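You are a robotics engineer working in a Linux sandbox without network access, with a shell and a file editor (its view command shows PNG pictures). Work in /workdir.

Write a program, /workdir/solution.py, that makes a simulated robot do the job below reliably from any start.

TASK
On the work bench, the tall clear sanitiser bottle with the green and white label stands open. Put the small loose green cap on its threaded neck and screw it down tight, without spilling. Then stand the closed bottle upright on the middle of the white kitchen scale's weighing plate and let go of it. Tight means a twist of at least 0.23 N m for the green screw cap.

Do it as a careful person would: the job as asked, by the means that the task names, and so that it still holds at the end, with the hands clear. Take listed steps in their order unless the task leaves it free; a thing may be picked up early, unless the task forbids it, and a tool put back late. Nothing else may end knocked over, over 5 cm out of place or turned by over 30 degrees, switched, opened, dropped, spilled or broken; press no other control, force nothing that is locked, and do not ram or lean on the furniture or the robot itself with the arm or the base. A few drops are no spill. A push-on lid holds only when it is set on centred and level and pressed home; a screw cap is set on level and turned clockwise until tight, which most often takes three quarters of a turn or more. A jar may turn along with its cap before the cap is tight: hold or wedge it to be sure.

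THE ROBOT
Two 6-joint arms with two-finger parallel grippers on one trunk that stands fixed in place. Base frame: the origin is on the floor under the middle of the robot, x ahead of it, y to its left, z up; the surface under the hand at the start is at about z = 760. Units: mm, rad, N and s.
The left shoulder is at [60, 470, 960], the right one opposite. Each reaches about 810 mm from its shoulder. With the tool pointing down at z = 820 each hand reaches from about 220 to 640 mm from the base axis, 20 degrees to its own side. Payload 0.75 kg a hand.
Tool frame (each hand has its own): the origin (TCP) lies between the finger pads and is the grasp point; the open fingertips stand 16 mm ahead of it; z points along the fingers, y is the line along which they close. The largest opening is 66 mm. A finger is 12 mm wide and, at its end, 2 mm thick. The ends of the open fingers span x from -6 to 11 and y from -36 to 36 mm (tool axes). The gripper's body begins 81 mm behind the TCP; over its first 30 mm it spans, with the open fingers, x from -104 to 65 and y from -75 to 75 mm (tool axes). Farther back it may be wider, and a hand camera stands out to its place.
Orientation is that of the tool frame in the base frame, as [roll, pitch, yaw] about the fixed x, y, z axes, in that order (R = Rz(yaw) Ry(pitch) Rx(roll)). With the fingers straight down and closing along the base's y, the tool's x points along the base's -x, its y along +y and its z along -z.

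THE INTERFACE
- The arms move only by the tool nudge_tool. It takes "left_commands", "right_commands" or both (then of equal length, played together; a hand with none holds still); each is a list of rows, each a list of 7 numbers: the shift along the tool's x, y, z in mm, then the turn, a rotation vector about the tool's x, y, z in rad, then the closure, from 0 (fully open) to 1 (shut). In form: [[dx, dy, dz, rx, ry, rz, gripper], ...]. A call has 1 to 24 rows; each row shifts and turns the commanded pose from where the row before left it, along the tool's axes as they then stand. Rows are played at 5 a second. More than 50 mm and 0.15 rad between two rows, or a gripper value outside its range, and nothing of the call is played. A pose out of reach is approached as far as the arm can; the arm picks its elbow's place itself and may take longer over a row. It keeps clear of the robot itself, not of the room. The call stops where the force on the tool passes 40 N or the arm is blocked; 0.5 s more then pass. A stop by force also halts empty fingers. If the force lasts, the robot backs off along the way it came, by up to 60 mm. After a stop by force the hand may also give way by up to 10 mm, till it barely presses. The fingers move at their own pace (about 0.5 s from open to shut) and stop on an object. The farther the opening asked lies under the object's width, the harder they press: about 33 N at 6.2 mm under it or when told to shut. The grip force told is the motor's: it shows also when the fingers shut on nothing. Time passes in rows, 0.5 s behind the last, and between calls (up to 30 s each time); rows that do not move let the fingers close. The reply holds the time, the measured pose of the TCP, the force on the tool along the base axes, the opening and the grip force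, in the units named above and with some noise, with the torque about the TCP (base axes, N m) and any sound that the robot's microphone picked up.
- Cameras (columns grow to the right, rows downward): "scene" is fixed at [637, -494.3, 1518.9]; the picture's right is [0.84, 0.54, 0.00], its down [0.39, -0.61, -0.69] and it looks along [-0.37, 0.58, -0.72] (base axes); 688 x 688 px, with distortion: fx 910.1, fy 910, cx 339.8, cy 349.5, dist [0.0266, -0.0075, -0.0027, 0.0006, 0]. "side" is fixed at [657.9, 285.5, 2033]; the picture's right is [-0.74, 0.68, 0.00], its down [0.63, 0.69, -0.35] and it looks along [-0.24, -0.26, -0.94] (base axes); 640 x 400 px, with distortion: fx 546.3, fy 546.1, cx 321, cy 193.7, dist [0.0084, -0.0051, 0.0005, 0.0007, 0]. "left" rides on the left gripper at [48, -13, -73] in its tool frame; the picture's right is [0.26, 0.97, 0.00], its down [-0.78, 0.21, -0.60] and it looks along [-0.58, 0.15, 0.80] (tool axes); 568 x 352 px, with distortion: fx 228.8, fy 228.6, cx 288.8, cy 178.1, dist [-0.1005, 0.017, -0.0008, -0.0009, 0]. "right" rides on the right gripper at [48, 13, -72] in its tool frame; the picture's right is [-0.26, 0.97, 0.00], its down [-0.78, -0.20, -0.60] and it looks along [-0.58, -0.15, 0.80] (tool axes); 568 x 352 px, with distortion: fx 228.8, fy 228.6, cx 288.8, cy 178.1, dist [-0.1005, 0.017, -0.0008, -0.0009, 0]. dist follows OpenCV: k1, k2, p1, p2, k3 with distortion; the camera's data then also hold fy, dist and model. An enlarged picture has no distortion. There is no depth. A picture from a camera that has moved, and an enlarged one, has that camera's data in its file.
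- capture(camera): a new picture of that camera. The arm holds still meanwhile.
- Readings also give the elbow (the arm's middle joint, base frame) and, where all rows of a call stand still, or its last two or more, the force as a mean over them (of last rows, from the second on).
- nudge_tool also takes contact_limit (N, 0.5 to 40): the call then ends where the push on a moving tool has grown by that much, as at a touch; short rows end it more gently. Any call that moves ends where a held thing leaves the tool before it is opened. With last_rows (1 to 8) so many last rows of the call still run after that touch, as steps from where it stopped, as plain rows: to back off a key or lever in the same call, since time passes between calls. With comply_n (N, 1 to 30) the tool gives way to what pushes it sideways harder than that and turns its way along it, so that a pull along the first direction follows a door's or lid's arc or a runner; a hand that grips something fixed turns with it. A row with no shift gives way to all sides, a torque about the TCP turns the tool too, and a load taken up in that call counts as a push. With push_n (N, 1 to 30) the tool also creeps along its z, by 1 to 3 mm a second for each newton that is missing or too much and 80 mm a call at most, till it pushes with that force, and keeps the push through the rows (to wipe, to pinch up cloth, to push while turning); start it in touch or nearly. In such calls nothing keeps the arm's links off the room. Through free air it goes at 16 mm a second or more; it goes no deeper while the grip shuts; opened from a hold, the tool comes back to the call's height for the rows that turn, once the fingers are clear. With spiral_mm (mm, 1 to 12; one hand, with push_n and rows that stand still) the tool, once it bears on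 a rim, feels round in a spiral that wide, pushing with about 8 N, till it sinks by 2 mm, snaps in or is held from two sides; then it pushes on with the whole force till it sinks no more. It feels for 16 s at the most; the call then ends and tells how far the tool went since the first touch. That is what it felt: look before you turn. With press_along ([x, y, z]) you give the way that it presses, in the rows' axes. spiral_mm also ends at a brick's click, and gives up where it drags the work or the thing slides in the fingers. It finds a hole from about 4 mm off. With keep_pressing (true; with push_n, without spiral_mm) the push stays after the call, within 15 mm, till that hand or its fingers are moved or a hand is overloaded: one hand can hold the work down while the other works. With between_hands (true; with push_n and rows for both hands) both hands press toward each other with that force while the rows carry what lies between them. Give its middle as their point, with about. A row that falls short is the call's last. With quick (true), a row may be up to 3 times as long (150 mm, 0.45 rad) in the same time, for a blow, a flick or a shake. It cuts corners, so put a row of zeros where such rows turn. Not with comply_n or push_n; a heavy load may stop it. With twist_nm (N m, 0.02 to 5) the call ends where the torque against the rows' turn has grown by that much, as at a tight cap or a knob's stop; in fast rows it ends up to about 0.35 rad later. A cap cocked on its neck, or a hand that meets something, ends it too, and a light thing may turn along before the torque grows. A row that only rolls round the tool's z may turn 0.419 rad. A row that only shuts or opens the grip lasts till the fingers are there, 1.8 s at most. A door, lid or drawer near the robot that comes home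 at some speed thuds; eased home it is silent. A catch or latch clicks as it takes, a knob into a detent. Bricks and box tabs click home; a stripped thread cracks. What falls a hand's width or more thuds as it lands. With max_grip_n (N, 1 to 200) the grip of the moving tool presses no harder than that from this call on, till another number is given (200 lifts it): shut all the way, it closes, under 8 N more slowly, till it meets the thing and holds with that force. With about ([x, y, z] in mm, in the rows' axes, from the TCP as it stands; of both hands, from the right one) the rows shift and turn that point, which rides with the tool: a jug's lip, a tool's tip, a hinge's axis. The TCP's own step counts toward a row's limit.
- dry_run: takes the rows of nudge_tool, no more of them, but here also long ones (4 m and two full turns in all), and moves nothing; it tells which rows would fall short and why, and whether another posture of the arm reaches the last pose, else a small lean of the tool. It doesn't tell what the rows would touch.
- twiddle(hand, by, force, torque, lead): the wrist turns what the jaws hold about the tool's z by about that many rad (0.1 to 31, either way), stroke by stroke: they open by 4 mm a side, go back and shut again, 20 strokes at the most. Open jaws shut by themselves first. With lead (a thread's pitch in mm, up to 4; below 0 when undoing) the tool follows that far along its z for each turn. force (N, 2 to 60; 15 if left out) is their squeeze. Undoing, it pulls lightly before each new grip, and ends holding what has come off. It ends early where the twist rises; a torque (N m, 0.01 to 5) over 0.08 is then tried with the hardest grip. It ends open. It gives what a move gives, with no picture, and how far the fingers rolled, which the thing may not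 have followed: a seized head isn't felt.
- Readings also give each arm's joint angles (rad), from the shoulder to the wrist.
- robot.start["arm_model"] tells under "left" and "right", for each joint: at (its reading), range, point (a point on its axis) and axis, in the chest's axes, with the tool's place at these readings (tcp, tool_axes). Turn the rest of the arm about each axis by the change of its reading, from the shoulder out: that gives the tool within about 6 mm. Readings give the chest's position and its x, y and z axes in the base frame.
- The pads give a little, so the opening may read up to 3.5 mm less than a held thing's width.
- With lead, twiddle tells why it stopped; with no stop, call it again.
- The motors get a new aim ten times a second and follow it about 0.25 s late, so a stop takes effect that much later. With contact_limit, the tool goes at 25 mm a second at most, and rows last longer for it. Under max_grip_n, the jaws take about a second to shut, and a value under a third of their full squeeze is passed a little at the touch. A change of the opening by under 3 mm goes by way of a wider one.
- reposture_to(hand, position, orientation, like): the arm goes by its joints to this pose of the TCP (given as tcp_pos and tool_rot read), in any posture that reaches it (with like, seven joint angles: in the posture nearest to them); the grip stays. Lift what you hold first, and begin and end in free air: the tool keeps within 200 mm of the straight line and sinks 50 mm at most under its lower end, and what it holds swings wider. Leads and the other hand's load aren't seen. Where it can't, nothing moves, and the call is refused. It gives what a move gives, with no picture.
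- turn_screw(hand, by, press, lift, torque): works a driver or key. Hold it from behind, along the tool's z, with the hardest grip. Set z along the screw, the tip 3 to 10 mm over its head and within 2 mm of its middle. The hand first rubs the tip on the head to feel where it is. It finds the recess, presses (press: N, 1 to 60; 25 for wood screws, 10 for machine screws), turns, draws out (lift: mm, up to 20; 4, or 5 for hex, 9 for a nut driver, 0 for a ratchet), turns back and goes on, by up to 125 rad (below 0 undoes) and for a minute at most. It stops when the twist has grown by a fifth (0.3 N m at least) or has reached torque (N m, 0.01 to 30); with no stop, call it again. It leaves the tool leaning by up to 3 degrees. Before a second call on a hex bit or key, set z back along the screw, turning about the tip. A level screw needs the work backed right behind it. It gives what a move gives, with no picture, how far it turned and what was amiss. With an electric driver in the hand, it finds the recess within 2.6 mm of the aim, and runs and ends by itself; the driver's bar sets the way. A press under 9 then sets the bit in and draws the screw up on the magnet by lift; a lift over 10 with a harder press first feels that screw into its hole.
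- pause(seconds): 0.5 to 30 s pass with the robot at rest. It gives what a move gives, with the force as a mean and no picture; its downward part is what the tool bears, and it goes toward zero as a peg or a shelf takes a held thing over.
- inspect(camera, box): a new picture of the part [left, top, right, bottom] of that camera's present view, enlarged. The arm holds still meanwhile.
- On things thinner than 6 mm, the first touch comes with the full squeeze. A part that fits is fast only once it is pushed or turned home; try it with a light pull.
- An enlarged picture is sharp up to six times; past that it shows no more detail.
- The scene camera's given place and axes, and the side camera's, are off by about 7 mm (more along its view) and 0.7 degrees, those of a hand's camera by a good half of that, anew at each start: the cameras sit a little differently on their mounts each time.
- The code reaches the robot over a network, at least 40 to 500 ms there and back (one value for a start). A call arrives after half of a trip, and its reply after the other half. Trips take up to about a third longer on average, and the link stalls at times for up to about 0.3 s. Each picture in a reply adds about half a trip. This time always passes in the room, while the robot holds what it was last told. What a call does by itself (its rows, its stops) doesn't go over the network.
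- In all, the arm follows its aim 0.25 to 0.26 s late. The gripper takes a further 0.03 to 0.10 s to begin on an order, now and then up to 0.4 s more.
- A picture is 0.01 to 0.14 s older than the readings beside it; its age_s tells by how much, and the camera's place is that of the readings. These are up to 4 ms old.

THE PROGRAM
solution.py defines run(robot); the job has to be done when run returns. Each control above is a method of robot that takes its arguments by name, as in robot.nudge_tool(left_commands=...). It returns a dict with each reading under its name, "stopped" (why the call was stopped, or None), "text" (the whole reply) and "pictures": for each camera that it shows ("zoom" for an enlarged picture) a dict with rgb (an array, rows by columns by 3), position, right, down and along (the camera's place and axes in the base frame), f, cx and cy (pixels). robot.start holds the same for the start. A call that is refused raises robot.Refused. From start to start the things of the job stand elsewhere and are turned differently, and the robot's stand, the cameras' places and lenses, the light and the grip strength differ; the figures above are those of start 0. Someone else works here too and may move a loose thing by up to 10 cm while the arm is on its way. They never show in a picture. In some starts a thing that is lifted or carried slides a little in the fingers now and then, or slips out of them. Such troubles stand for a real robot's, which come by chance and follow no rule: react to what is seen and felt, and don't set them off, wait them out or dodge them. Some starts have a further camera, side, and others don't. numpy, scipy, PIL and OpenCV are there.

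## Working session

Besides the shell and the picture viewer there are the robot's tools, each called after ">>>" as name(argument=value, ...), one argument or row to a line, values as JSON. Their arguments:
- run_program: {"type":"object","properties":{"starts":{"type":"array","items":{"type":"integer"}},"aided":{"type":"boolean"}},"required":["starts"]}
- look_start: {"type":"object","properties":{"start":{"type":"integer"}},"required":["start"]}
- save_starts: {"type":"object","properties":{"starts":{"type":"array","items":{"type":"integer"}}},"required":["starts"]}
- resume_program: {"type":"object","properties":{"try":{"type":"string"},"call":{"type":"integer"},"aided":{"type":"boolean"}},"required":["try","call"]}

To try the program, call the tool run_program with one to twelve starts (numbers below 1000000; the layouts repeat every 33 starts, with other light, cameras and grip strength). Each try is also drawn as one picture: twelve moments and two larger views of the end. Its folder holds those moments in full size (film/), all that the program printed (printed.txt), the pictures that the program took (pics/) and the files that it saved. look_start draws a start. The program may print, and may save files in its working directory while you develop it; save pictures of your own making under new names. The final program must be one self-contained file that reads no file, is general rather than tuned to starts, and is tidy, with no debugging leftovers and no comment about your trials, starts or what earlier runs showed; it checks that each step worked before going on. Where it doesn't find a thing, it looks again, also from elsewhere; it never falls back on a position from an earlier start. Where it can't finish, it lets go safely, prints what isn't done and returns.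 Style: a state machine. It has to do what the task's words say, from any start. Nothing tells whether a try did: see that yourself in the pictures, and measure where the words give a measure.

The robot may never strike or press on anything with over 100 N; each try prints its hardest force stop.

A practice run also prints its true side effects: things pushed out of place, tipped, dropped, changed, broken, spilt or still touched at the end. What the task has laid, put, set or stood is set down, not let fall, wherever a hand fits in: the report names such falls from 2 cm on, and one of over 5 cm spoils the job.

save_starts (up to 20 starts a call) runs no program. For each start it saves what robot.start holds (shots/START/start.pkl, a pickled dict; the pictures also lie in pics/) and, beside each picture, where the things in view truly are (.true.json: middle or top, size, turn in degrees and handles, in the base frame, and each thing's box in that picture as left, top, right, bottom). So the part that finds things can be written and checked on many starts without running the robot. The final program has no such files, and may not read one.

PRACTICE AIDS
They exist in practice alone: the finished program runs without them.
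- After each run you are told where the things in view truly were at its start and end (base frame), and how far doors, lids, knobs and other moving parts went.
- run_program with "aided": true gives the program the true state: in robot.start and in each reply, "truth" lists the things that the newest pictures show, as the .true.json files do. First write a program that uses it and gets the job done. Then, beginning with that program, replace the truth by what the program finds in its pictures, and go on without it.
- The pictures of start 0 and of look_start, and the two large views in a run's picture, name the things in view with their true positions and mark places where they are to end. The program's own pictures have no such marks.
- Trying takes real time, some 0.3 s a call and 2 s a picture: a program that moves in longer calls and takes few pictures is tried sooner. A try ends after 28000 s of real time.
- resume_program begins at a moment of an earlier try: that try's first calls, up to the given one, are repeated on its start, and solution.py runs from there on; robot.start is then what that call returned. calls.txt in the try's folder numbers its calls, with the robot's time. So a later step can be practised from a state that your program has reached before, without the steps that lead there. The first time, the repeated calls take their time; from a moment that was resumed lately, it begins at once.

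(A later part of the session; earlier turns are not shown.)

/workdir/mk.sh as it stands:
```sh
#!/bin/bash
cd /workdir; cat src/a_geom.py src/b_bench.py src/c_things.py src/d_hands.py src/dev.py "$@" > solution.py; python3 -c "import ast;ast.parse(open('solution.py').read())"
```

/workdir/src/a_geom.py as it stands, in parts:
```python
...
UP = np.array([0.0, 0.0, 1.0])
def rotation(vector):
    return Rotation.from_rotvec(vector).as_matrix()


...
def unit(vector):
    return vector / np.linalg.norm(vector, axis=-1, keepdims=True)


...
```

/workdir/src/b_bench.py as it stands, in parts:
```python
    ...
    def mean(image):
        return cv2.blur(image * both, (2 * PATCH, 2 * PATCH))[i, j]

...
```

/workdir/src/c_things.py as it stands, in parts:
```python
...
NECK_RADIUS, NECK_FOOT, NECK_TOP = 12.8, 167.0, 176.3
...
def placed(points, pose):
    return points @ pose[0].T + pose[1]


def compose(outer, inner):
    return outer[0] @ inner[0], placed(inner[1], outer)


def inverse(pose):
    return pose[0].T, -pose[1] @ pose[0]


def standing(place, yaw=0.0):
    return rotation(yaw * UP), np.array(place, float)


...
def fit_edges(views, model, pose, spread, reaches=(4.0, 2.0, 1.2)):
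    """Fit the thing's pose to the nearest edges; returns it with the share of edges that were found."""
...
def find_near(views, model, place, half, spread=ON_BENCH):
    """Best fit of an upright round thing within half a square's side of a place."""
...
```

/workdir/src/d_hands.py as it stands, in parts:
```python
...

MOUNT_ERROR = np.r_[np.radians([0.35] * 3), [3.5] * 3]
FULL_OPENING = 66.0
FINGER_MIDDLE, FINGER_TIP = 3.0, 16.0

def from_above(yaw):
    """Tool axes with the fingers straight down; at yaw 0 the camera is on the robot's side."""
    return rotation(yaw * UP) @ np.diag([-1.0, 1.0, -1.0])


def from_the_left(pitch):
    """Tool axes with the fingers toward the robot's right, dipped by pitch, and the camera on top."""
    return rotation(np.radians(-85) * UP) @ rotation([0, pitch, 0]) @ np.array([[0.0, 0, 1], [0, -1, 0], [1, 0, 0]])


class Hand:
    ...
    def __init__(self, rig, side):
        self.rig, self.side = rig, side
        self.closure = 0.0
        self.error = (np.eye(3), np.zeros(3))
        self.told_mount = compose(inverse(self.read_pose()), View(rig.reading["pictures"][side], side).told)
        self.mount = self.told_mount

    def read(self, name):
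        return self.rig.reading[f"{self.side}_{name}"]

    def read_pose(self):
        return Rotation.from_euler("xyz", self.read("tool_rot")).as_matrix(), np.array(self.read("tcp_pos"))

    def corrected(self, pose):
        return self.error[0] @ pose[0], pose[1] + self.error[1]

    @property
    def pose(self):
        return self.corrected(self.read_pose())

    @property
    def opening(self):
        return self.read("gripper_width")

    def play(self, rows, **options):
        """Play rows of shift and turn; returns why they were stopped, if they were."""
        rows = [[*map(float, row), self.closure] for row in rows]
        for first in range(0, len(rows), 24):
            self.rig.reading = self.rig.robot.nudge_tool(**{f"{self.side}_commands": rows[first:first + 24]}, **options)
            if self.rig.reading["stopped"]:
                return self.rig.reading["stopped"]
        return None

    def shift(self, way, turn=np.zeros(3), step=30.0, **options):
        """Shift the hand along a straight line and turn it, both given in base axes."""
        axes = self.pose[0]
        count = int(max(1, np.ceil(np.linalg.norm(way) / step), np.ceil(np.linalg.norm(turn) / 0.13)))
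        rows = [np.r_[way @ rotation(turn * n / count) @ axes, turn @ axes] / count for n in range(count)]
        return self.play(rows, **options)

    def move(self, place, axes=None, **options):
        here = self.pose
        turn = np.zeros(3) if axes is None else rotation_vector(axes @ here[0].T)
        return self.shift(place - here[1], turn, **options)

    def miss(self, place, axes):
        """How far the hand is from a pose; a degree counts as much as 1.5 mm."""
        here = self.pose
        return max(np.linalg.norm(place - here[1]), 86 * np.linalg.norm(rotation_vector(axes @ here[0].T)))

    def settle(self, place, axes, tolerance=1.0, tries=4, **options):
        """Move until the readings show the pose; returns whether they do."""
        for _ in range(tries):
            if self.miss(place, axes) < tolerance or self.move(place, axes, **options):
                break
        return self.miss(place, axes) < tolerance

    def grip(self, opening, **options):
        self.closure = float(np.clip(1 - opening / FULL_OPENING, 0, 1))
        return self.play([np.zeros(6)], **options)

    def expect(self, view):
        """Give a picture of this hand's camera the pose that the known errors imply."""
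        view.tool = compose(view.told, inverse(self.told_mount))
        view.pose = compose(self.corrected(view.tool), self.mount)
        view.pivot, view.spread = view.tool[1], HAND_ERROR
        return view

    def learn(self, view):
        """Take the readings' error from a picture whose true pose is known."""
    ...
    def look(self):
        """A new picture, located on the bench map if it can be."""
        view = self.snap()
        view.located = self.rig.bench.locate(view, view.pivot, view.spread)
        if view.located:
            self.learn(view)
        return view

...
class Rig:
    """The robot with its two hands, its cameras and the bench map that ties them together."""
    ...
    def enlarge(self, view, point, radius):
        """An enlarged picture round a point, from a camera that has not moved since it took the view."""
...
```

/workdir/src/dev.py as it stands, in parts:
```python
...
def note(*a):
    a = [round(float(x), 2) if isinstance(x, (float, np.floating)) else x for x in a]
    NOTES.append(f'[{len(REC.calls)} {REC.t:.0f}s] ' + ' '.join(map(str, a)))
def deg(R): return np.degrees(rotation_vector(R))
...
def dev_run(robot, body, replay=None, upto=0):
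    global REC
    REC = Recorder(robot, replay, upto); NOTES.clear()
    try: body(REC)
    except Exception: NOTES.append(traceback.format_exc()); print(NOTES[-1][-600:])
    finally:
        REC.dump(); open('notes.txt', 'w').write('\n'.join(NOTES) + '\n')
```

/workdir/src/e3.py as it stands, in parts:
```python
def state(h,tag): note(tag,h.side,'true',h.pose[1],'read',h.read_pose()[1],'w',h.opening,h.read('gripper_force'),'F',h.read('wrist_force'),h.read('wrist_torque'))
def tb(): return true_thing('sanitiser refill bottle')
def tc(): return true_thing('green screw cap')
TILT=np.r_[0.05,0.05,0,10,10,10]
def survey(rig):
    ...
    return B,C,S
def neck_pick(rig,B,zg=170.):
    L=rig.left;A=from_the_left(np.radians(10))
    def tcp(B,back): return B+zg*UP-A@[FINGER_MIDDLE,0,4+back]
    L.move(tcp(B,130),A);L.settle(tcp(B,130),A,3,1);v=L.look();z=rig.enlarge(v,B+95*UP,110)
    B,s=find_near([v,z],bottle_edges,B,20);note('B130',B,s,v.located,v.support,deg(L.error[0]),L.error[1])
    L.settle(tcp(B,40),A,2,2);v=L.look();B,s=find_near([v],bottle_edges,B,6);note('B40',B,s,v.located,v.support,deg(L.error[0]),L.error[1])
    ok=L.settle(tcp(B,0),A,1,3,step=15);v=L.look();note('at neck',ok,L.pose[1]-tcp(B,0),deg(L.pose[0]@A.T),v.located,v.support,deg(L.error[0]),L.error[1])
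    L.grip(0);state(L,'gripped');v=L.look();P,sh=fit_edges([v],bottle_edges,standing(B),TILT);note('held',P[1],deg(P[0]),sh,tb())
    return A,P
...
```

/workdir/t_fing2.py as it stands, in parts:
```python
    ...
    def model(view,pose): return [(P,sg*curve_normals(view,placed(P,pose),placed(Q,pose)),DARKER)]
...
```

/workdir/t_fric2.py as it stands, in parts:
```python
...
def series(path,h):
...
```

```bash
cd /workdir && cat > src/e4.py <<'E'
I6=[0,1,3,4,5,6]
def fk(m,q):
    R=np.eye(3);t=np.zeros(3);ax=[];pt=[]
    for j in I6:
        a=unit(np.array(m['axis'][j]));p=np.array(m['point'][j])
        ax.append(R@a);pt.append(R@p+t);r=rotation(a*(q[j]-m['at'][j]));t=t+R@(p-r@p);R=R@r
    P=R@np.array(m['tcp'])+t
    return R@np.array(m['tool_axes']).T,P+[0,0,960],np.array([np.r_[np.cross(a,P-p),a] for a,p in zip(ax,pt)]).T
def body(robot):
    rig=Rig(robot);L,R=rig.left,rig.right
    R.move(np.array([380,-220,1060.]),from_above(0))
    L.move(np.array([400,150,1050.]),from_the_left(np.pi/2));L.move(np.array([380,120,1030.]),from_the_left(0.6));L.move(np.array([380,100,1000.]),from_the_left(0.17))
    R.move(np.array([380,-200,1000.]),from_above(0))
    def step(dq,n=1):
        rows={}
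        for h in(L,R):
            A,P,J=fk(robot.start['arm_model'][h.side],h.read('joint angles'));e=J@dq/n
            rows[h.side+'_commands']=[[*map(float,e[:3]@A),*map(float,e[3:]@A),0]]*n
        rig.reading=robot.nudge_tool(**rows)
    u=np.array([0.5,-1,1,1,1,1])*0.001
    step(60*u,3)
    for k in range(10): step(-6*u)
    rig.reading=robot.pause(seconds=5)
    for k in range(10): step(6*u)
    step(-60*u);step(60*u);step(-45*u,4);step(45*u,4)
    rig.reading=robot.pause(seconds=5)
def run(robot): dev_run(robot,body)
E
./mk.sh src/e4.py
```

```text
(no output)
```

>>> run_program(
  starts=[0,5,9,30],
  aided=true,
)

```text
start 0: the program ran to its end; ended at 46 s after 32 calls; force stops 0; side effects: none; picture: runs/007_start0/film.png
truly, at the start (base frame, mm): sanitiser refill bottle middle [385.0, -59.0, 848.0], turned -43.0 degrees; kitchen scale pan top [470.0, 112.0, 778.0], turned 180.0 degrees; kitchen scale middle [470.0, 130.0, 769.0], turned 180.0 degrees; kitchen scale tare button middle [415.0, 216.0, 779.0], slid to -0.0 (shut 0.0, open 2.0); pink spray button middle [570.0, -130.0, 871.0], slid to -0.0 (shut 0.0, open 5.0); clear spray cover middle [570.0, -130.0, 867.0], turned -170.0 degrees; pink spray top middle [570.0, -130.0, 813.0], turned -170.0 degrees; small pink-topped spray bottle middle [570.0, -130.0, 805.0], turned -170.0 degrees; green screw cap middle [430.0, -190.0, 768.0], turned 180.0 degrees; small orange pump middle [575.0, -215.0, 871.0], slid to -0.0 (shut 0.0, open 6.0); white spray button middle [570.0, -300.0, 871.0], slid to -0.0 (shut 0.0, open 5.0); clear spray cover middle [570.0, -300.0, 867.0], turned 165.0 degrees; orange pump top middle [570.0, -215.0, 812.0], turned 4.0 degrees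; large white pump head middle [581.0, -440.0, 992.0], slid to -0.0 (shut 0.0, open 14.0); blue spray button middle [720.0, -10.0, 871.0], slid to -0.0 (shut 0.0, open 5.0); clear spray cover middle [720.0, -10.0, 867.0], turned 180.0 degrees
truly, at the end (base frame, mm): sanitiser refill bottle middle [385.0, -59.0, 848.0], turned -43.0 degrees; kitchen scale pan top [470.0, 112.0, 778.0], turned 180.0 degrees; green screw cap middle [430.0, -190.0, 768.0], turned 180.0 degrees; small orange pump middle [575.0, -215.0, 871.0], slid to -0.0 (shut 0.0, open 6.0); pink spray button middle [570.0, -130.0, 871.0], slid to -0.0 (shut 0.0, open 5.0); clear spray cover middle [570.0, -130.0, 867.0], turned -170.0 degrees; orange pump top middle [570.0, -215.0, 812.0], turned 4.0 degrees; pink spray top middle [570.0, -130.0, 813.0], turned -170.0 degrees; white spray button middle [570.0, -300.0, 871.0], slid to -0.0 (shut 0.0, open 5.0); kitchen scale tare button middle [415.0, 216.0, 779.0], slid to -0.0 (shut 0.0, open 2.0); kitchen scale middle [470.0, 130.0, 769.0], turned 180.0 degrees; clear spray cover middle [570.0, -300.0, 867.0], turned 165.0 degrees; white spray top middle [570.0, -300.0, 813.0], turned 165.0 degrees; small orange-topped lotion bottle middle [570.0, -215.0, 805.0], turned 4.0 degrees; small pink-topped spray bottle middle [570.0, -130.0, 805.0], turned -170.0 degrees; small white-topped spray bottle middle [570.0, -300.0, 805.0], turned 165.0 degrees
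truly, parts that move: kitchen scale tare button slides from 0 (shut) to 2 (open) mm: -0 at the start, -0 to -0 on the way, -0 at the end; pink spray button slides from 0 (shut) to 5 (open) mm: -0 at the start, -0 to -0 on the way, -0 at the end; small orange pump slides from 0 (shut) to 6 (open) mm: -0 at the start, -0 to -0 on the way, -0 at the end; white spray button slides from 0 (shut) to 5 (open) mm: -0 at the start, -0 to -0 on the way, -0 at the end; large white pump head slides from 0 (shut) to 14 (open) mm: -0 at the start, -0 to -0 on the way, -0 at the end; blue spray button slides from 0 (shut) to 5 (open) mm: -0 at the start, -0 to -0 on the way, -0 at the end

start 5: the program ran to its end; ended at 45 s after 32 calls; force stops 0; side effects: none; picture: runs/007_start5/film.png
truly, at the start (base frame, mm): sanitiser refill bottle middle [470.0, -54.0, 848.0], turned -130.0 degrees; kitchen scale pan top [470.0, 112.0, 778.0], turned 180.0 degrees; green screw cap middle [430.0, -190.0, 768.0], turned 180.0 degrees; kitchen scale middle [470.0, 130.0, 769.0], turned 180.0 degrees; pink spray button middle [570.0, -130.0, 871.0], slid to -0.0 (shut 0.0, open 5.0); clear spray cover middle [570.0, -130.0, 867.0], turned -170.0 degrees; kitchen scale tare button middle [415.0, 216.0, 779.0], slid to -0.0 (shut 0.0, open 2.0); small orange pump middle [575.0, -215.0, 871.0], slid to -0.0 (shut 0.0, open 6.0); pink spray top middle [570.0, -130.0, 813.0], turned -170.0 degrees; orange pump top middle [570.0, -215.0, 812.0], turned 4.0 degrees; white spray button middle [570.0, -300.0, 871.0], slid to -0.0 (shut 0.0, open 5.0); clear spray cover middle [570.0, -300.0, 867.0], turned 165.0 degrees; small pink-topped spray bottle middle [570.0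, -130.0, 805.0], turned -170.0 degrees; white spray top middle [570.0, -300.0, 813.0], turned 165.0 degrees; small orange-topped lotion bottle middle [570.0, -215.0, 805.0], turned 4.0 degrees; small white-topped spray bottle middle [570.0, -300.0, 805.0], turned 165.0 degrees
truly, at the end (base frame, mm): sanitiser refill bottle middle [470.0, -54.0, 848.0], turned -130.0 degrees; kitchen scale pan top [470.0, 112.0, 778.0], turned 180.0 degrees; green screw cap middle [430.0, -190.0, 768.0], turned 180.0 degrees; small orange pump middle [575.0, -215.0, 871.0], slid to -0.0 (shut 0.0, open 6.0); pink spray button middle [570.0, -130.0, 871.0], slid to -0.0 (shut 0.0, open 5.0); clear spray cover middle [570.0, -130.0, 867.0], turned -170.0 degrees; kitchen scale tare button middle [415.0, 216.0, 779.0], slid to -0.0 (shut 0.0, open 2.0); kitchen scale middle [470.0, 130.0, 769.0], turned 180.0 degrees; orange pump top middle [570.0, -215.0, 812.0], turned 4.0 degrees; white spray button middle [570.0, -300.0, 871.0], slid to -0.0 (shut 0.0, open 5.0); pink spray top middle [570.0, -130.0, 813.0], turned -170.0 degrees; clear spray cover middle [570.0, -300.0, 867.0], turned 165.0 degrees; white spray top middle [570.0, -300.0, 813.0], turned 165.0 degrees; small orange-topped lotion bottle middle [570.0, -215.0, 805.0], turned 4.0 degrees; small pink-topped spray bottle middle [570.0, -130.0, 805.0], turned -170.0 degrees; small white-topped spray bottle middle [570.0, -300.0, 805.0], turned 165.0 degrees
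truly, parts that move: pink spray button slides from 0 (shut) to 5 (open) mm: -0 at the start, -0 to -0 on the way, -0 at the end; kitchen scale tare button slides from 0 (shut) to 2 (open) mm: -0 at the start, -0 to -0 on the way, -0 at the end; small orange pump slides from 0 (shut) to 6 (open) mm: -0 at the start, -0 to -0 on the way, -0 at the end; white spray button slides from 0 (shut) to 5 (open) mm: -0 at the start, -0 to -0 on the way, -0 at the end; large white pump head slides from 0 (shut) to 14 (open) mm: -0 at the start, -0 to -0 on the way, -0 at the end

start 9: the program ran to its end; ended at 42 s after 32 calls; force stops 0; side effects: none; picture: runs/007_start9/film.png
truly, at the start (base frame, mm): sanitiser refill bottle middle [408.0, -42.0, 848.0], turned 154.0 degrees; kitchen scale pan top [470.0, 112.0, 778.0], turned 180.0 degrees; kitchen scale tare button middle [415.0, 216.0, 779.0], slid to -0.0 (shut 0.0, open 2.0); kitchen scale middle [470.0, 130.0, 769.0], turned 180.0 degrees; pink spray button middle [570.0, -130.0, 871.0], slid to -0.0 (shut 0.0, open 5.0); clear spray cover middle [570.0, -130.0, 867.0], turned -170.0 degrees; green screw cap middle [430.0, -190.0, 768.0], turned 180.0 degrees; pink spray top middle [570.0, -130.0, 813.0], turned -170.0 degrees; small orange pump middle [575.0, -215.0, 871.0], slid to -0.0 (shut 0.0, open 6.0); small pink-topped spray bottle middle [570.0, -130.0, 805.0], turned -170.0 degrees; orange pump top middle [570.0, -215.0, 812.0], turned 4.0 degrees; white spray button middle [570.0, -300.0, 871.0], slid to -0.0 (shut 0.0, open 5.0); clear spray cover middle [570.0, -300.0, 867.0], turned 165.0 degrees; blue spray button middle [720.0, -10.0, 871.0], slid to -0.0 (shut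 0.0, open 5.0); clear spray cover middle [720.0, -10.0, 867.0], turned 180.0 degrees; small orange-topped lotion bottle middle [570.0, -215.0, 805.0], turned 4.0 degrees
truly, at the end (base frame, mm): sanitiser refill bottle middle [408.0, -42.0, 848.0], turned 154.0 degrees; kitchen scale pan top [470.0, 112.0, 778.0], turned 180.0 degrees; green screw cap middle [430.0, -190.0, 768.0], turned 180.0 degrees; small orange pump middle [575.0, -215.0, 871.0], slid to -0.0 (shut 0.0, open 6.0); pink spray button middle [570.0, -130.0, 871.0], slid to -0.0 (shut 0.0, open 5.0); clear spray cover middle [570.0, -130.0, 867.0], turned -170.0 degrees; kitchen scale middle [470.0, 130.0, 769.0], turned 180.0 degrees; kitchen scale tare button middle [415.0, 216.0, 779.0], slid to -0.0 (shut 0.0, open 2.0); orange pump top middle [570.0, -215.0, 812.0], turned 4.0 degrees; white spray button middle [570.0, -300.0, 871.0], slid to -0.0 (shut 0.0, open 5.0); pink spray top middle [570.0, -130.0, 813.0], turned -170.0 degrees; clear spray cover middle [570.0, -300.0, 867.0], turned 165.0 degrees; white spray top middle [570.0, -300.0, 813.0], turned 165.0 degrees; small orange-topped lotion bottle middle [570.0, -215.0, 805.0], turned 4.0 degrees; small pink-topped spray bottle middle [570.0, -130.0, 805.0], turned -170.0 degrees; small white-topped spray bottle middle [570.0, -300.0, 805.0], turned 165.0 degrees
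truly, parts that move: kitchen scale tare button slides from 0 (shut) to 2 (open) mm: -0 at the start, -0 to -0 on the way, -0 at the end; pink spray button slides from 0 (shut) to 5 (open) mm: -0 at the start, -0 to -0 on the way, -0 at the end; small orange pump slides from 0 (shut) to 6 (open) mm: -0 at the start, -0 to -0 on the way, -0 at the end; white spray button slides from 0 (shut) to 5 (open) mm: -0 at the start, -0 to -0 on the way, -0 at the end; blue spray button slides from 0 (shut) to 5 (open) mm: -0 at the start, -0 to -0 on the way, -0 at the end

start 30: the program ran to its end; ended at 43 s after 32 calls; force stops 0; side effects: none; picture: runs/007_start30/film.png
truly, at the start (base frame, mm): sanitiser refill bottle middle [515.0, -22.0, 848.0], turned -30.0 degrees; kitchen scale pan top [520.0, 162.0, 778.0], turned -180.0 degrees; green screw cap middle [480.0, -140.0, 768.0], turned -180.0 degrees; kitchen scale tare button middle [465.0, 266.0, 779.0], slid to -0.0 (shut 0.0, open 2.0); kitchen scale middle [520.0, 180.0, 769.0], turned -180.0 degrees; pink spray button middle [620.0, -80.0, 871.0], slid to -0.0 (shut 0.0, open 5.0); small orange pump middle [625.0, -165.0, 871.0], slid to -0.0 (shut 0.0, open 6.0); clear spray cover middle [620.0, -80.0, 867.0], turned -170.0 degrees; orange pump top middle [620.0, -165.0, 812.0], turned 4.0 degrees; white spray button middle [620.0, -250.0, 871.0], slid to -0.0 (shut 0.0, open 5.0); clear spray cover middle [620.0, -250.0, 867.0], turned 165.0 degrees; pink spray top middle [620.0, -80.0, 813.0], turned -170.0 degrees; white spray top middle [620.0, -250.0, 813.0], turned 165.0 degrees; small orange-topped lotion bottle middle [620.0, -165.0, 805.0], turned 4.0 degrees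; small pink-topped spray bottle middle [620.0, -80.0, 805.0], turned -170.0 degrees; small white-topped spray bottle middle [620.0, -250.0, 805.0], turned 165.0 degrees
truly, at the end (base frame, mm): sanitiser refill bottle middle [515.0, -22.0, 848.0], turned -30.0 degrees; kitchen scale pan top [520.0, 162.0, 778.0], turned -180.0 degrees; green screw cap middle [480.0, -140.0, 768.0], turned -180.0 degrees; white spray button middle [620.0, -250.0, 871.0], slid to -0.0 (shut 0.0, open 5.0); clear spray cover middle [620.0, -250.0, 867.0], turned 165.0 degrees; small orange pump middle [625.0, -165.0, 871.0], slid to -0.0 (shut 0.0, open 6.0); kitchen scale middle [520.0, 180.0, 769.0], turned -180.0 degrees; kitchen scale tare button middle [465.0, 266.0, 779.0], slid to -0.0 (shut 0.0, open 2.0); orange pump top middle [620.0, -165.0, 812.0], turned 4.0 degrees; white spray top middle [620.0, -250.0, 813.0], turned 165.0 degrees; pink spray button middle [620.0, -80.0, 871.0], slid to -0.0 (shut 0.0, open 5.0); clear spray cover middle [620.0, -80.0, 867.0], turned -170.0 degrees; pink spray top middle [620.0, -80.0, 813.0], turned -170.0 degrees; large white pump head middle [631.0, -390.0, 992.0], slid to -0.0 (shut 0.0, open 14.0); small orange-topped lotion bottle middle [620.0, -165.0, 805.0], turned 4.0 degrees; small white-topped spray bottle middle [620.0, -250.0, 805.0], turned 165.0 degrees
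truly, parts that move: kitchen scale tare button slides from 0 (shut) to 2 (open) mm: -0 at the start, -0 to -0 on the way, -0 at the end; pink spray button slides from 0 (shut) to 5 (open) mm: -0 at the start, -0 to -0 on the way, -0 at the end; small orange pump slides from 0 (shut) to 6 (open) mm: -0 at the start, -0 to -0 on the way, -0 at the end; white spray button slides from 0 (shut) to 5 (open) mm: -0 at the start, -0 to -0 on the way, -0 at the end; large white pump head slides from 0 (shut) to 14 (open) mm: -0 at the start, -0 to -0 on the way, -0 at the end
```

```bash
cd /workdir && python3 -c "import matplotlib" ; cat > t_fric3.py <<'E'
from t_fric2 import *
import cv2
W,H=280,230
img=np.full((4*H,6*W,3),255,np.uint8)
col=[(0,0,255),(0,150,0),(255,0,0),(0,0,0)]
for c,s in enumerate((0,5,9,30)):
  for r,h in enumerate(('left','right')):
    S=series(f'runs/007_start{s}',h)[-25:]
    dq=1000*np.array([x[2] for x in S]);q=1000*np.cumsum([x[3] for x in S],0);q-=q[0]
    for j in range(6):
        for rr,y,sc in((r,dq[:,j],3),(r+2,q[:,j],1.8)):
            P=np.c_[j*W+10+np.arange(25)*10.5,rr*H+H/2-sc*y].astype(np.int32);cv2.polylines(img,[P],False,col[c],1,cv2.LINE_AA)
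            for v in range(-60,61,10):
                if abs(v*sc)<H/2: cv2.putText(img,'-'+str(v),(j*W,int(rr*H+H/2-sc*v+3)),0,.3,(120,120,120))
    print(s,h,'hi/lo',dq[[0,-1,-3,20]].mean(0),dq[[10,-2,-4]].mean(0),'width',dq[[0,-1,-3,20]].mean(0)-dq[[10,-2,-4]].mean(0))
cv2.imwrite('v/a.png',img)
E
python3 t_fric3.py
```

```text
0 left hi/lo [  5.4 -16.9  10.4   9.5   0.9  -6.4] [ -3.4  18.2  -7.3  -4.1  -8.6 -13.1] width [  8.8 -35.1  17.7  13.5   9.5   6.7]
0 right hi/lo [  2.8 -27.6   8.9   3.    6.3   3.6] [ -1.1   8.2 -11.7  -7.5  -1.8  -0.9] width [  3.9 -35.8  20.6  10.5   8.1   4.4]
5 left hi/lo [  2.8 -15.6   6.5   3.7   3.6  -1.5] [ -1.6  15.2  -8.6  -3.  -11.3  -6. ] width [  4.4 -30.8  15.1   6.7  15.    4.6]
5 right hi/lo [  2.2 -23.3   5.2   3.4   8.2   3.5] [-2.4 13.5 -8.1 -4.8 -5.9 -4.7] width [  4.6 -36.8  13.3   8.2  14.1   8.3]
9 left hi/lo [  3.5 -20.    6.1   1.1   3.7   0.7] [ -3.4  16.1 -12.   -4.6  -7.1  -6.3] width [  6.9 -36.1  18.1   5.7  10.7   7.1]
9 right hi/lo [  4.8 -22.7   5.6  -1.4   7.    7.1] [  1.5  12.3 -11.6 -10.4  -4.2   1.8] width [  3.4 -35.   17.2   9.   11.1   5.3]
30 left hi/lo [  4.  -23.3   8.3   2.3   1.7   5.4] [-2.7 11.9 -6.8 -1.4 -7.2 -6.5] width [  6.7 -35.1  15.2   3.7   8.9  12. ]
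30 right hi/lo [  3.2 -18.7   3.2   0.4   9.2   4.8] [-0.9 10.5 -9.9 -8.  -5.3 -1.1] width [  4.2 -29.2  13.1   8.3  14.5   5.9]Traceback (most recent call last):
  File "<string>", line 1, in <module>
    import matplotlib
ModuleNotFoundError: No module named 'matplotlib'
```

View /workdir/v/a.png

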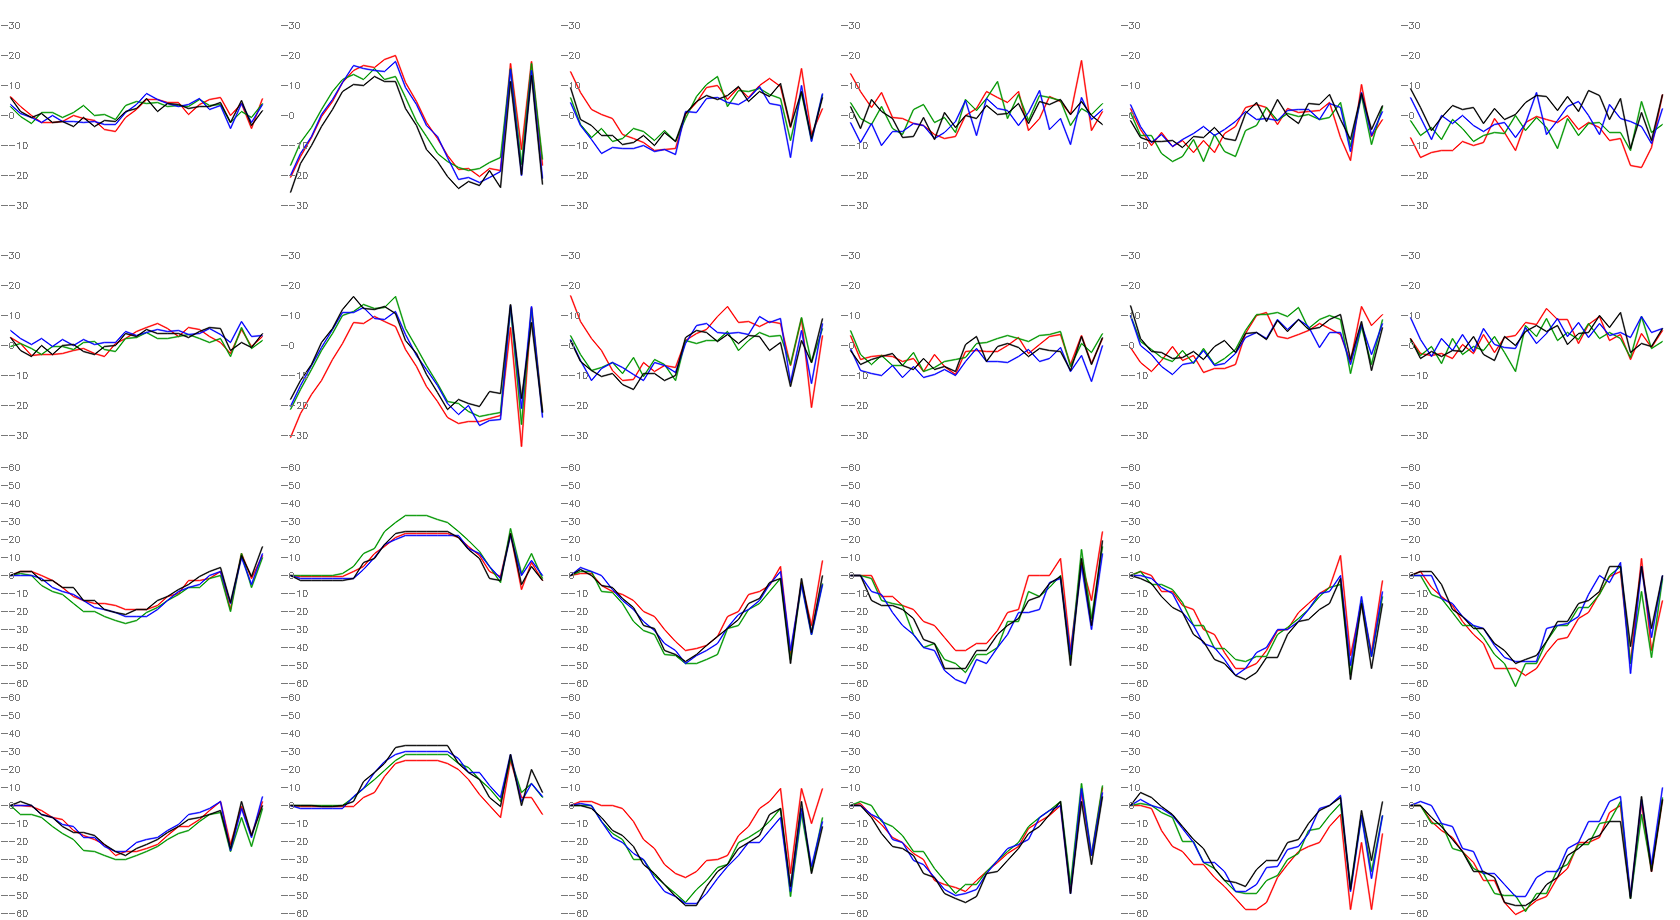

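```bash
cd /workdir && python3 - <<'E'
s=open('src/d_hands.py').read()
a=s.index('    def play(self');b=s.index('    def move(self')
s=s[:a]+'''    @property
    def angles(self):
        return np.array(self.read("joint angles"))[JOINTS]

    def jacobian(self, angles):
        """Shift and turn of the tool, in base axes, for a small turn of each joint."""
        chain, axes, points = standing(np.zeros(3)), [], []
        for joint, angle in zip(JOINTS, angles):
            axis, point = unit(np.array(self.model["axis"][joint])), np.array(self.model["point"][joint])
            axes.append(chain[0] @ axis)
            points.append(placed(point, chain))
            turn = rotation(axis * (angle - self.model["at"][joint]))
            chain = compose(chain, (turn, point - turn @ point))
        return np.c_[np.cross(axes, placed(np.array(self.model["tcp"]), chain) - points), axes].T

    def play(self, rows, **options):
        """Play rows of shift and turn; returns why they were stopped, if they were."""
        rows = [[*map(float, row), self.closure] for row in rows]
        for first in range(0, len(rows), 24):
            self.rig.reading = self.rig.robot.nudge_tool(**{f"{self.side}_commands": rows[first:first + 24]}, **options)
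            if self.rig.reading["stopped"]:
                return self.rig.reading["stopped"]
        return None

    def shift(self, way, turn=np.zeros(3), step=25.0, **options):
        """Shift the hand along a line and turn it (base axes), taking up the play of each joint that reverses."""
        count = int(max(1, np.ceil(np.linalg.norm(way) / step), np.ceil(np.linalg.norm(turn) / 0.1)))
        stride = np.r_[way, turn @ self.error[0]] / count
        angles, slack, rows = self.angles, self.slack, []
        axes = rotation(self.jacobian(angles)[3:] @ slack) @ self.read_pose()[0]
        for _ in range(count):
            jacobian = self.jacobian(angles)
            change = np.linalg.lstsq(jacobian, stride, rcond=None)[0].clip(-0.4, 0.4)
            taken_up = np.where(np.abs(change) * count > 0.0015, np.sign(change) * JOINT_PLAY, slack)
            twist = stride + jacobian @ (taken_up - slack)
            parts = int(max(np.linalg.norm(twist[:3]) / 48, np.linalg.norm(twist[3:]) / 0.145)) + 1
            for _ in range(parts):
                rows.append(np.r_[twist[:3] @ axes, twist[3:] @ axes] / parts)
                axes = rotation(twist[3:] / parts) @ axes
            angles, slack = angles + change, taken_up
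        stop = self.play(rows, **options)
        behind = (angles - self.angles).clip(-0.01, 0.01) if count <= 3 else 0.0
        self.slack = np.zeros(6) if stop else np.clip(slack + behind, -JOINT_PLAY, JOINT_PLAY)
        return stop

'''+s[b:]
s=s.replace("        self.closure = 0.0\n","        self.model = rig.reading[\"arm_model\"][side]\n        self.closure = 0.0\n        self.slack = np.zeros(6)\n")
s=s.replace("FULL_OPENING = 66.0\n","JOINTS = [0, 1, 3, 4, 5, 6]\nJOINT_PLAY = np.array([0.002, 0.015, 0.007, 0.003, 0.004, 0.002])\nFULL_OPENING = 66.0\n")
s=s.replace("MOUNT_ERROR = np.r_[np.radians([0.35] * 3), [3.5] * 3]","MOUNT_ERROR = np.r_[np.radians([0.5] * 3), [3.5] * 3]")
open('src/d_hands.py','w').write(s)
s=open('src/e3.py').read()
s=s[:s.index('def neck_pick')]+'''
def settle(h,p,A,tol,n,**kw):
    e=[]
    for k in range(n):
        if h.miss(p,A)<tol: break
        h.move(p,A,**kw);e.append(np.r_[h.pose[1]-p,np.linalg.norm(deg(h.pose[0]@A.T))])
    note('   settle',h.side,*e)
def neck_pick(rig,B,zg=170.):
    L=rig.left;A=from_the_left(np.radians(10))
    def tcp(B,back): return B+zg*UP-A@[FINGER_MIDDLE,0,4+back]
    settle(L,tcp(B,130),A,5,2);v=L.look();z=rig.enlarge(v,B+95*UP,110)
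    B,s=find_near([v,z],bottle_edges,B,20);note('B130',B,s,v.located,v.support,deg(L.error[0]),L.error[1])
    settle(L,tcp(B,40),A,3,2);v=L.look();B,s=find_near([v],bottle_edges,B,6);note('B40',B,s,v.located,v.support,deg(L.error[0]),L.error[1])
    settle(L,tcp(B,0),A,1.5,4,step=15);v=L.look();note('at neck',L.pose[1]-tcp(B,0),deg(L.pose[0]@A.T),v.located,v.support,deg(L.error[0]),L.error[1])
    L.grip(0);state(L,'gripped')
    return A,B
def carry(rig,A,B,W,lift):
    L=rig.left;off=L.pose[1]-B;inhand=compose(inverse(L.pose),standing(B))
    def see(tag):
        v=L.look();P=compose(L.pose,inhand);z=rig.enlarge(rig.fixed['scene'],P[1]+90*UP,110)
        Q,sh=fit_edges([v,z],bottle_edges,P,TILT);note(tag,'pred',P[1],deg(P[0]),'fit',Q[1],deg(Q[0]),sh,v.located,tb());state(L,'  ');return Q
    settle(L,B+off+lift*UP,A,2.5,4,step=8);see('lift')
    settle(L,W+off+lift*UP,A,3,3,step=15);see('over')
    for k in range(5):
        L.move(W+off-3*UP,A,step=5);note('down',L.pose[1]-W-off,deg(L.pose[0]@A.T),L.read('wrist_force'))
    Q=see('stands')
    L.grip(66);state(L,'open');v=L.look();z=rig.enlarge(rig.fixed['scene'],W+90*UP,110);B,s=find_near([v,z],bottle_edges,W,6);note('B',B,s,tb())
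    return B
def body(robot):
    rig=Rig(robot);L,R=rig.left,rig.right
    B,C,S=survey(rig)
    A,B=neck_pick(rig,B)
    B=carry(rig,A,B,np.array([C[0]-125,-55,760.]),12.)
    A=from_the_left(np.radians(5))
    p=B+142*UP-A@[FINGER_MIDDLE,0,4]
    settle(L,p+15*UP,A,2,3,step=8);L.look();settle(L,p,A,2,3,step=6);L.grip(0);state(L,'hold')
    vl=L.look();zs=rig.enlarge(rig.fixed['scene'],B+90*UP,110);P,sh=fit_edges([vl,zs],bottle_edges,standing(B),np.r_[.03,.03,0,5,5,0]);note('held',P[1],deg(P[0]),sh,tb())
    D=from_above(0)
    def tcp(C,up): return C+(18+up)*UP-D@[FINGER_MIDDLE,0,0]
    settle(R,tcp(C,200),D,10,1);settle(R,tcp(C,90),D,4,2);v=R.look();z=rig.enlarge(v,C+8*UP,35);C,s=find_near([z],cap_edges,C,15);note('C90',C,s,v.located,v.support,deg(R.error[0]),R.error[1],tc())
    settle(R,tcp(C,22),D,2,3);v=R.look();C2,s=find_near([v],cap_edges,C,6,np.r_[0,0,0,5,5,5]);note('C22',C2,s,v.located,v.support,deg(R.error[0]),R.error[1])
    settle(R,tcp(C,0),D,1.5,4,step=8);v=R.look();C2,s=find_near([v],cap_edges,C,6,np.r_[0,0,0,5,5,5]);note('C0',C2,s,v.located,v.support,deg(R.error[0]),R.error[1],R.pose[1]-tcp(C,0))
    R.grip(0);state(R,'cap gripped');inh=compose(inverse(R.pose),standing(C));inh[1][1]=0
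    R.shift(60*UP,step=15);v=R.look();z=rig.enlarge(v,placed(np.array([3,0,10.]),R.pose),28)
    Q,sh=fit_edges([z],cap_edges,compose(R.pose,inh),np.r_[.03,.03,0,3,3,3]);inh2=compose(inverse(R.pose),Q);note('inhand',inh[1],inh2[1],deg(Q[0]),sh,Q[1],tc());inh=inh2
    N=placed(NECK_TOP*UP,P)
    def over(up): return N+up*UP-D@inh[1]
    R.move(np.r_[R.pose[1][:2],1010],D);settle(R,over(50),D,4,2);v=R.look();z=rig.enlarge(v,N-30*UP,60)
    P2,sh=fit_edges([v,z],bottle_edges,P,np.r_[.03,.03,0,5,5,0]);note('from top',placed(NECK_TOP*UP,P2),N,sh,v.located,v.support,deg(R.error[0]),R.error[1])
    settle(R,over(8),D,1.5,4,step=12);v=R.look();settle(R,over(8),D,1.5,3,step=12);vl=L.look();zs=rig.enlarge(rig.fixed['scene'],N,50);v=R.look();note('hover',R.pose[1]-over(8),N,tc(),tb())
    state(R,'before');R.play([np.zeros(6)]*10,push_n=8,spiral_mm=4);state(R,'pushed');note([l for l in rig.reading['text'].split('\\n') if ':' not in l[:22]])
    v=R.look();vl=L.look();note('on',R.pose[1]-over(0),deg(R.pose[0]@D.T),tc(),tb())
    for k in range(4):
        for n in range(6):
            R.play([[0,0,0,0,0,.15]]*2,push_n=5,twist_nm=0.3);note('turn',R.pose[1]-over(0),deg(R.pose[0]@D.T),R.read('wrist_torque')[2],R.read('wrist_force'),rig.reading['stopped'])
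            if rig.reading['stopped']: break
        stop=rig.reading['stopped'];vl=L.look();note(tc(),tb())
        R.grip(45)
        if stop: break
        R.play([[0,0,0,0,0,-.3]]*6);R.grip(0);state(R,'regrip')
    R.shift(80*UP);L.look();rig.enlarge(rig.fixed['scene'],N,50);note(tc(),tb())
def run(robot): dev_run(robot,body)
'''
open('src/e5.py','w').write(s)
E
./mk.sh src/e5.py
```

```text
(no output)
```

>>> run_program(
  starts=[0],
  aided=true,
)

```text
start 0: the program ran to its end; ended at 121 s after 105 calls; force stops 0; side effects: refill gel is still touched; picture: runs/008_start0/film.png
truly, at the start (base frame, mm): sanitiser refill bottle middle [385.0, -59.0, 848.0], turned -43.0 degrees; kitchen scale pan top [470.0, 112.0, 778.0], turned 180.0 degrees; kitchen scale middle [470.0, 130.0, 769.0], turned 180.0 degrees; kitchen scale tare button middle [415.0, 216.0, 779.0], slid to -0.0 (shut 0.0, open 2.0); pink spray button middle [570.0, -130.0, 871.0], slid to -0.0 (shut 0.0, open 5.0); clear spray cover middle [570.0, -130.0, 867.0], turned -170.0 degrees; pink spray top middle [570.0, -130.0, 813.0], turned -170.0 degrees; small pink-topped spray bottle middle [570.0, -130.0, 805.0], turned -170.0 degrees; green screw cap middle [430.0, -190.0, 768.0], turned 180.0 degrees; small orange pump middle [575.0, -215.0, 871.0], slid to -0.0 (shut 0.0, open 6.0); white spray button middle [570.0, -300.0, 871.0], slid to -0.0 (shut 0.0, open 5.0); clear spray cover middle [570.0, -300.0, 867.0], turned 165.0 degrees; orange pump top middle [570.0, -215.0, 812.0], turned 4.0 degrees; large white pump head middle [581.0, -440.0, 992.0], slid to -0.0 (shut 0.0, open 14.0); blue spray button middle [720.0, -10.0, 871.0], slid to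 -0.0 (shut 0.0, open 5.0); clear spray cover middle [720.0, -10.0, 867.0], turned 180.0 degrees
truly, at the end (base frame, mm): sanitiser refill bottle middle [302.0, -55.0, 848.0], turned -45.0 degrees; kitchen scale pan top [470.0, 112.0, 778.0], turned 180.0 degrees; green screw cap middle [302.0, -56.0, 930.0], turned -167.0 degrees; pink spray button middle [570.0, -130.0, 871.0], slid to -0.0 (shut 0.0, open 5.0); clear spray cover middle [570.0, -130.0, 867.0], turned -170.0 degrees; kitchen scale middle [470.0, 130.0, 769.0], turned 180.0 degrees; pink spray top middle [570.0, -130.0, 813.0], turned -170.0 degrees; small pink-topped spray bottle middle [570.0, -130.0, 805.0], turned -170.0 degrees; orange pump top middle [570.0, -215.0, 812.0], turned 4.0 degrees; small orange pump middle [575.0, -215.0, 871.0], slid to -0.0 (shut 0.0, open 6.0); kitchen scale tare button middle [415.0, 216.0, 779.0], slid to -0.0 (shut 0.0, open 2.0); small orange-topped lotion bottle middle [570.0, -215.0, 805.0], turned 4.0 degrees; white spray button middle [570.0, -300.0, 871.0], slid to -0.0 (shut 0.0, open 5.0); clear spray cover middle [570.0, -300.0, 867.0], turned 165.0 degrees; white spray top middle [570.0, -300.0, 813.0], turned 165.0 degrees; small white-topped spray bottle middle [570.0, -300.0, 805.0], turned 165.0 degrees
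truly, parts that move: kitchen scale tare button slides from 0 (shut) to 2 (open) mm: -0 at the start, -0 to -0 on the way, -0 at the end; pink spray button slides from 0 (shut) to 5 (open) mm: -0 at the start, -0 to -0 on the way, -0 at the end; small orange pump slides from 0 (shut) to 6 (open) mm: -0 at the start, -0 to -0 on the way, -0 at the end; white spray button slides from 0 (shut) to 5 (open) mm: -0 at the start, -0 to -0 on the way, -0 at the end; large white pump head slides from 0 (shut) to 14 (open) mm: -0 at the start, -0 to -0 on the way, -0 at the end; blue spray button slides from 0 (shut) to 5 (open) mm: -0 at the start, -0 to -0 on the way, -0 at the end
```

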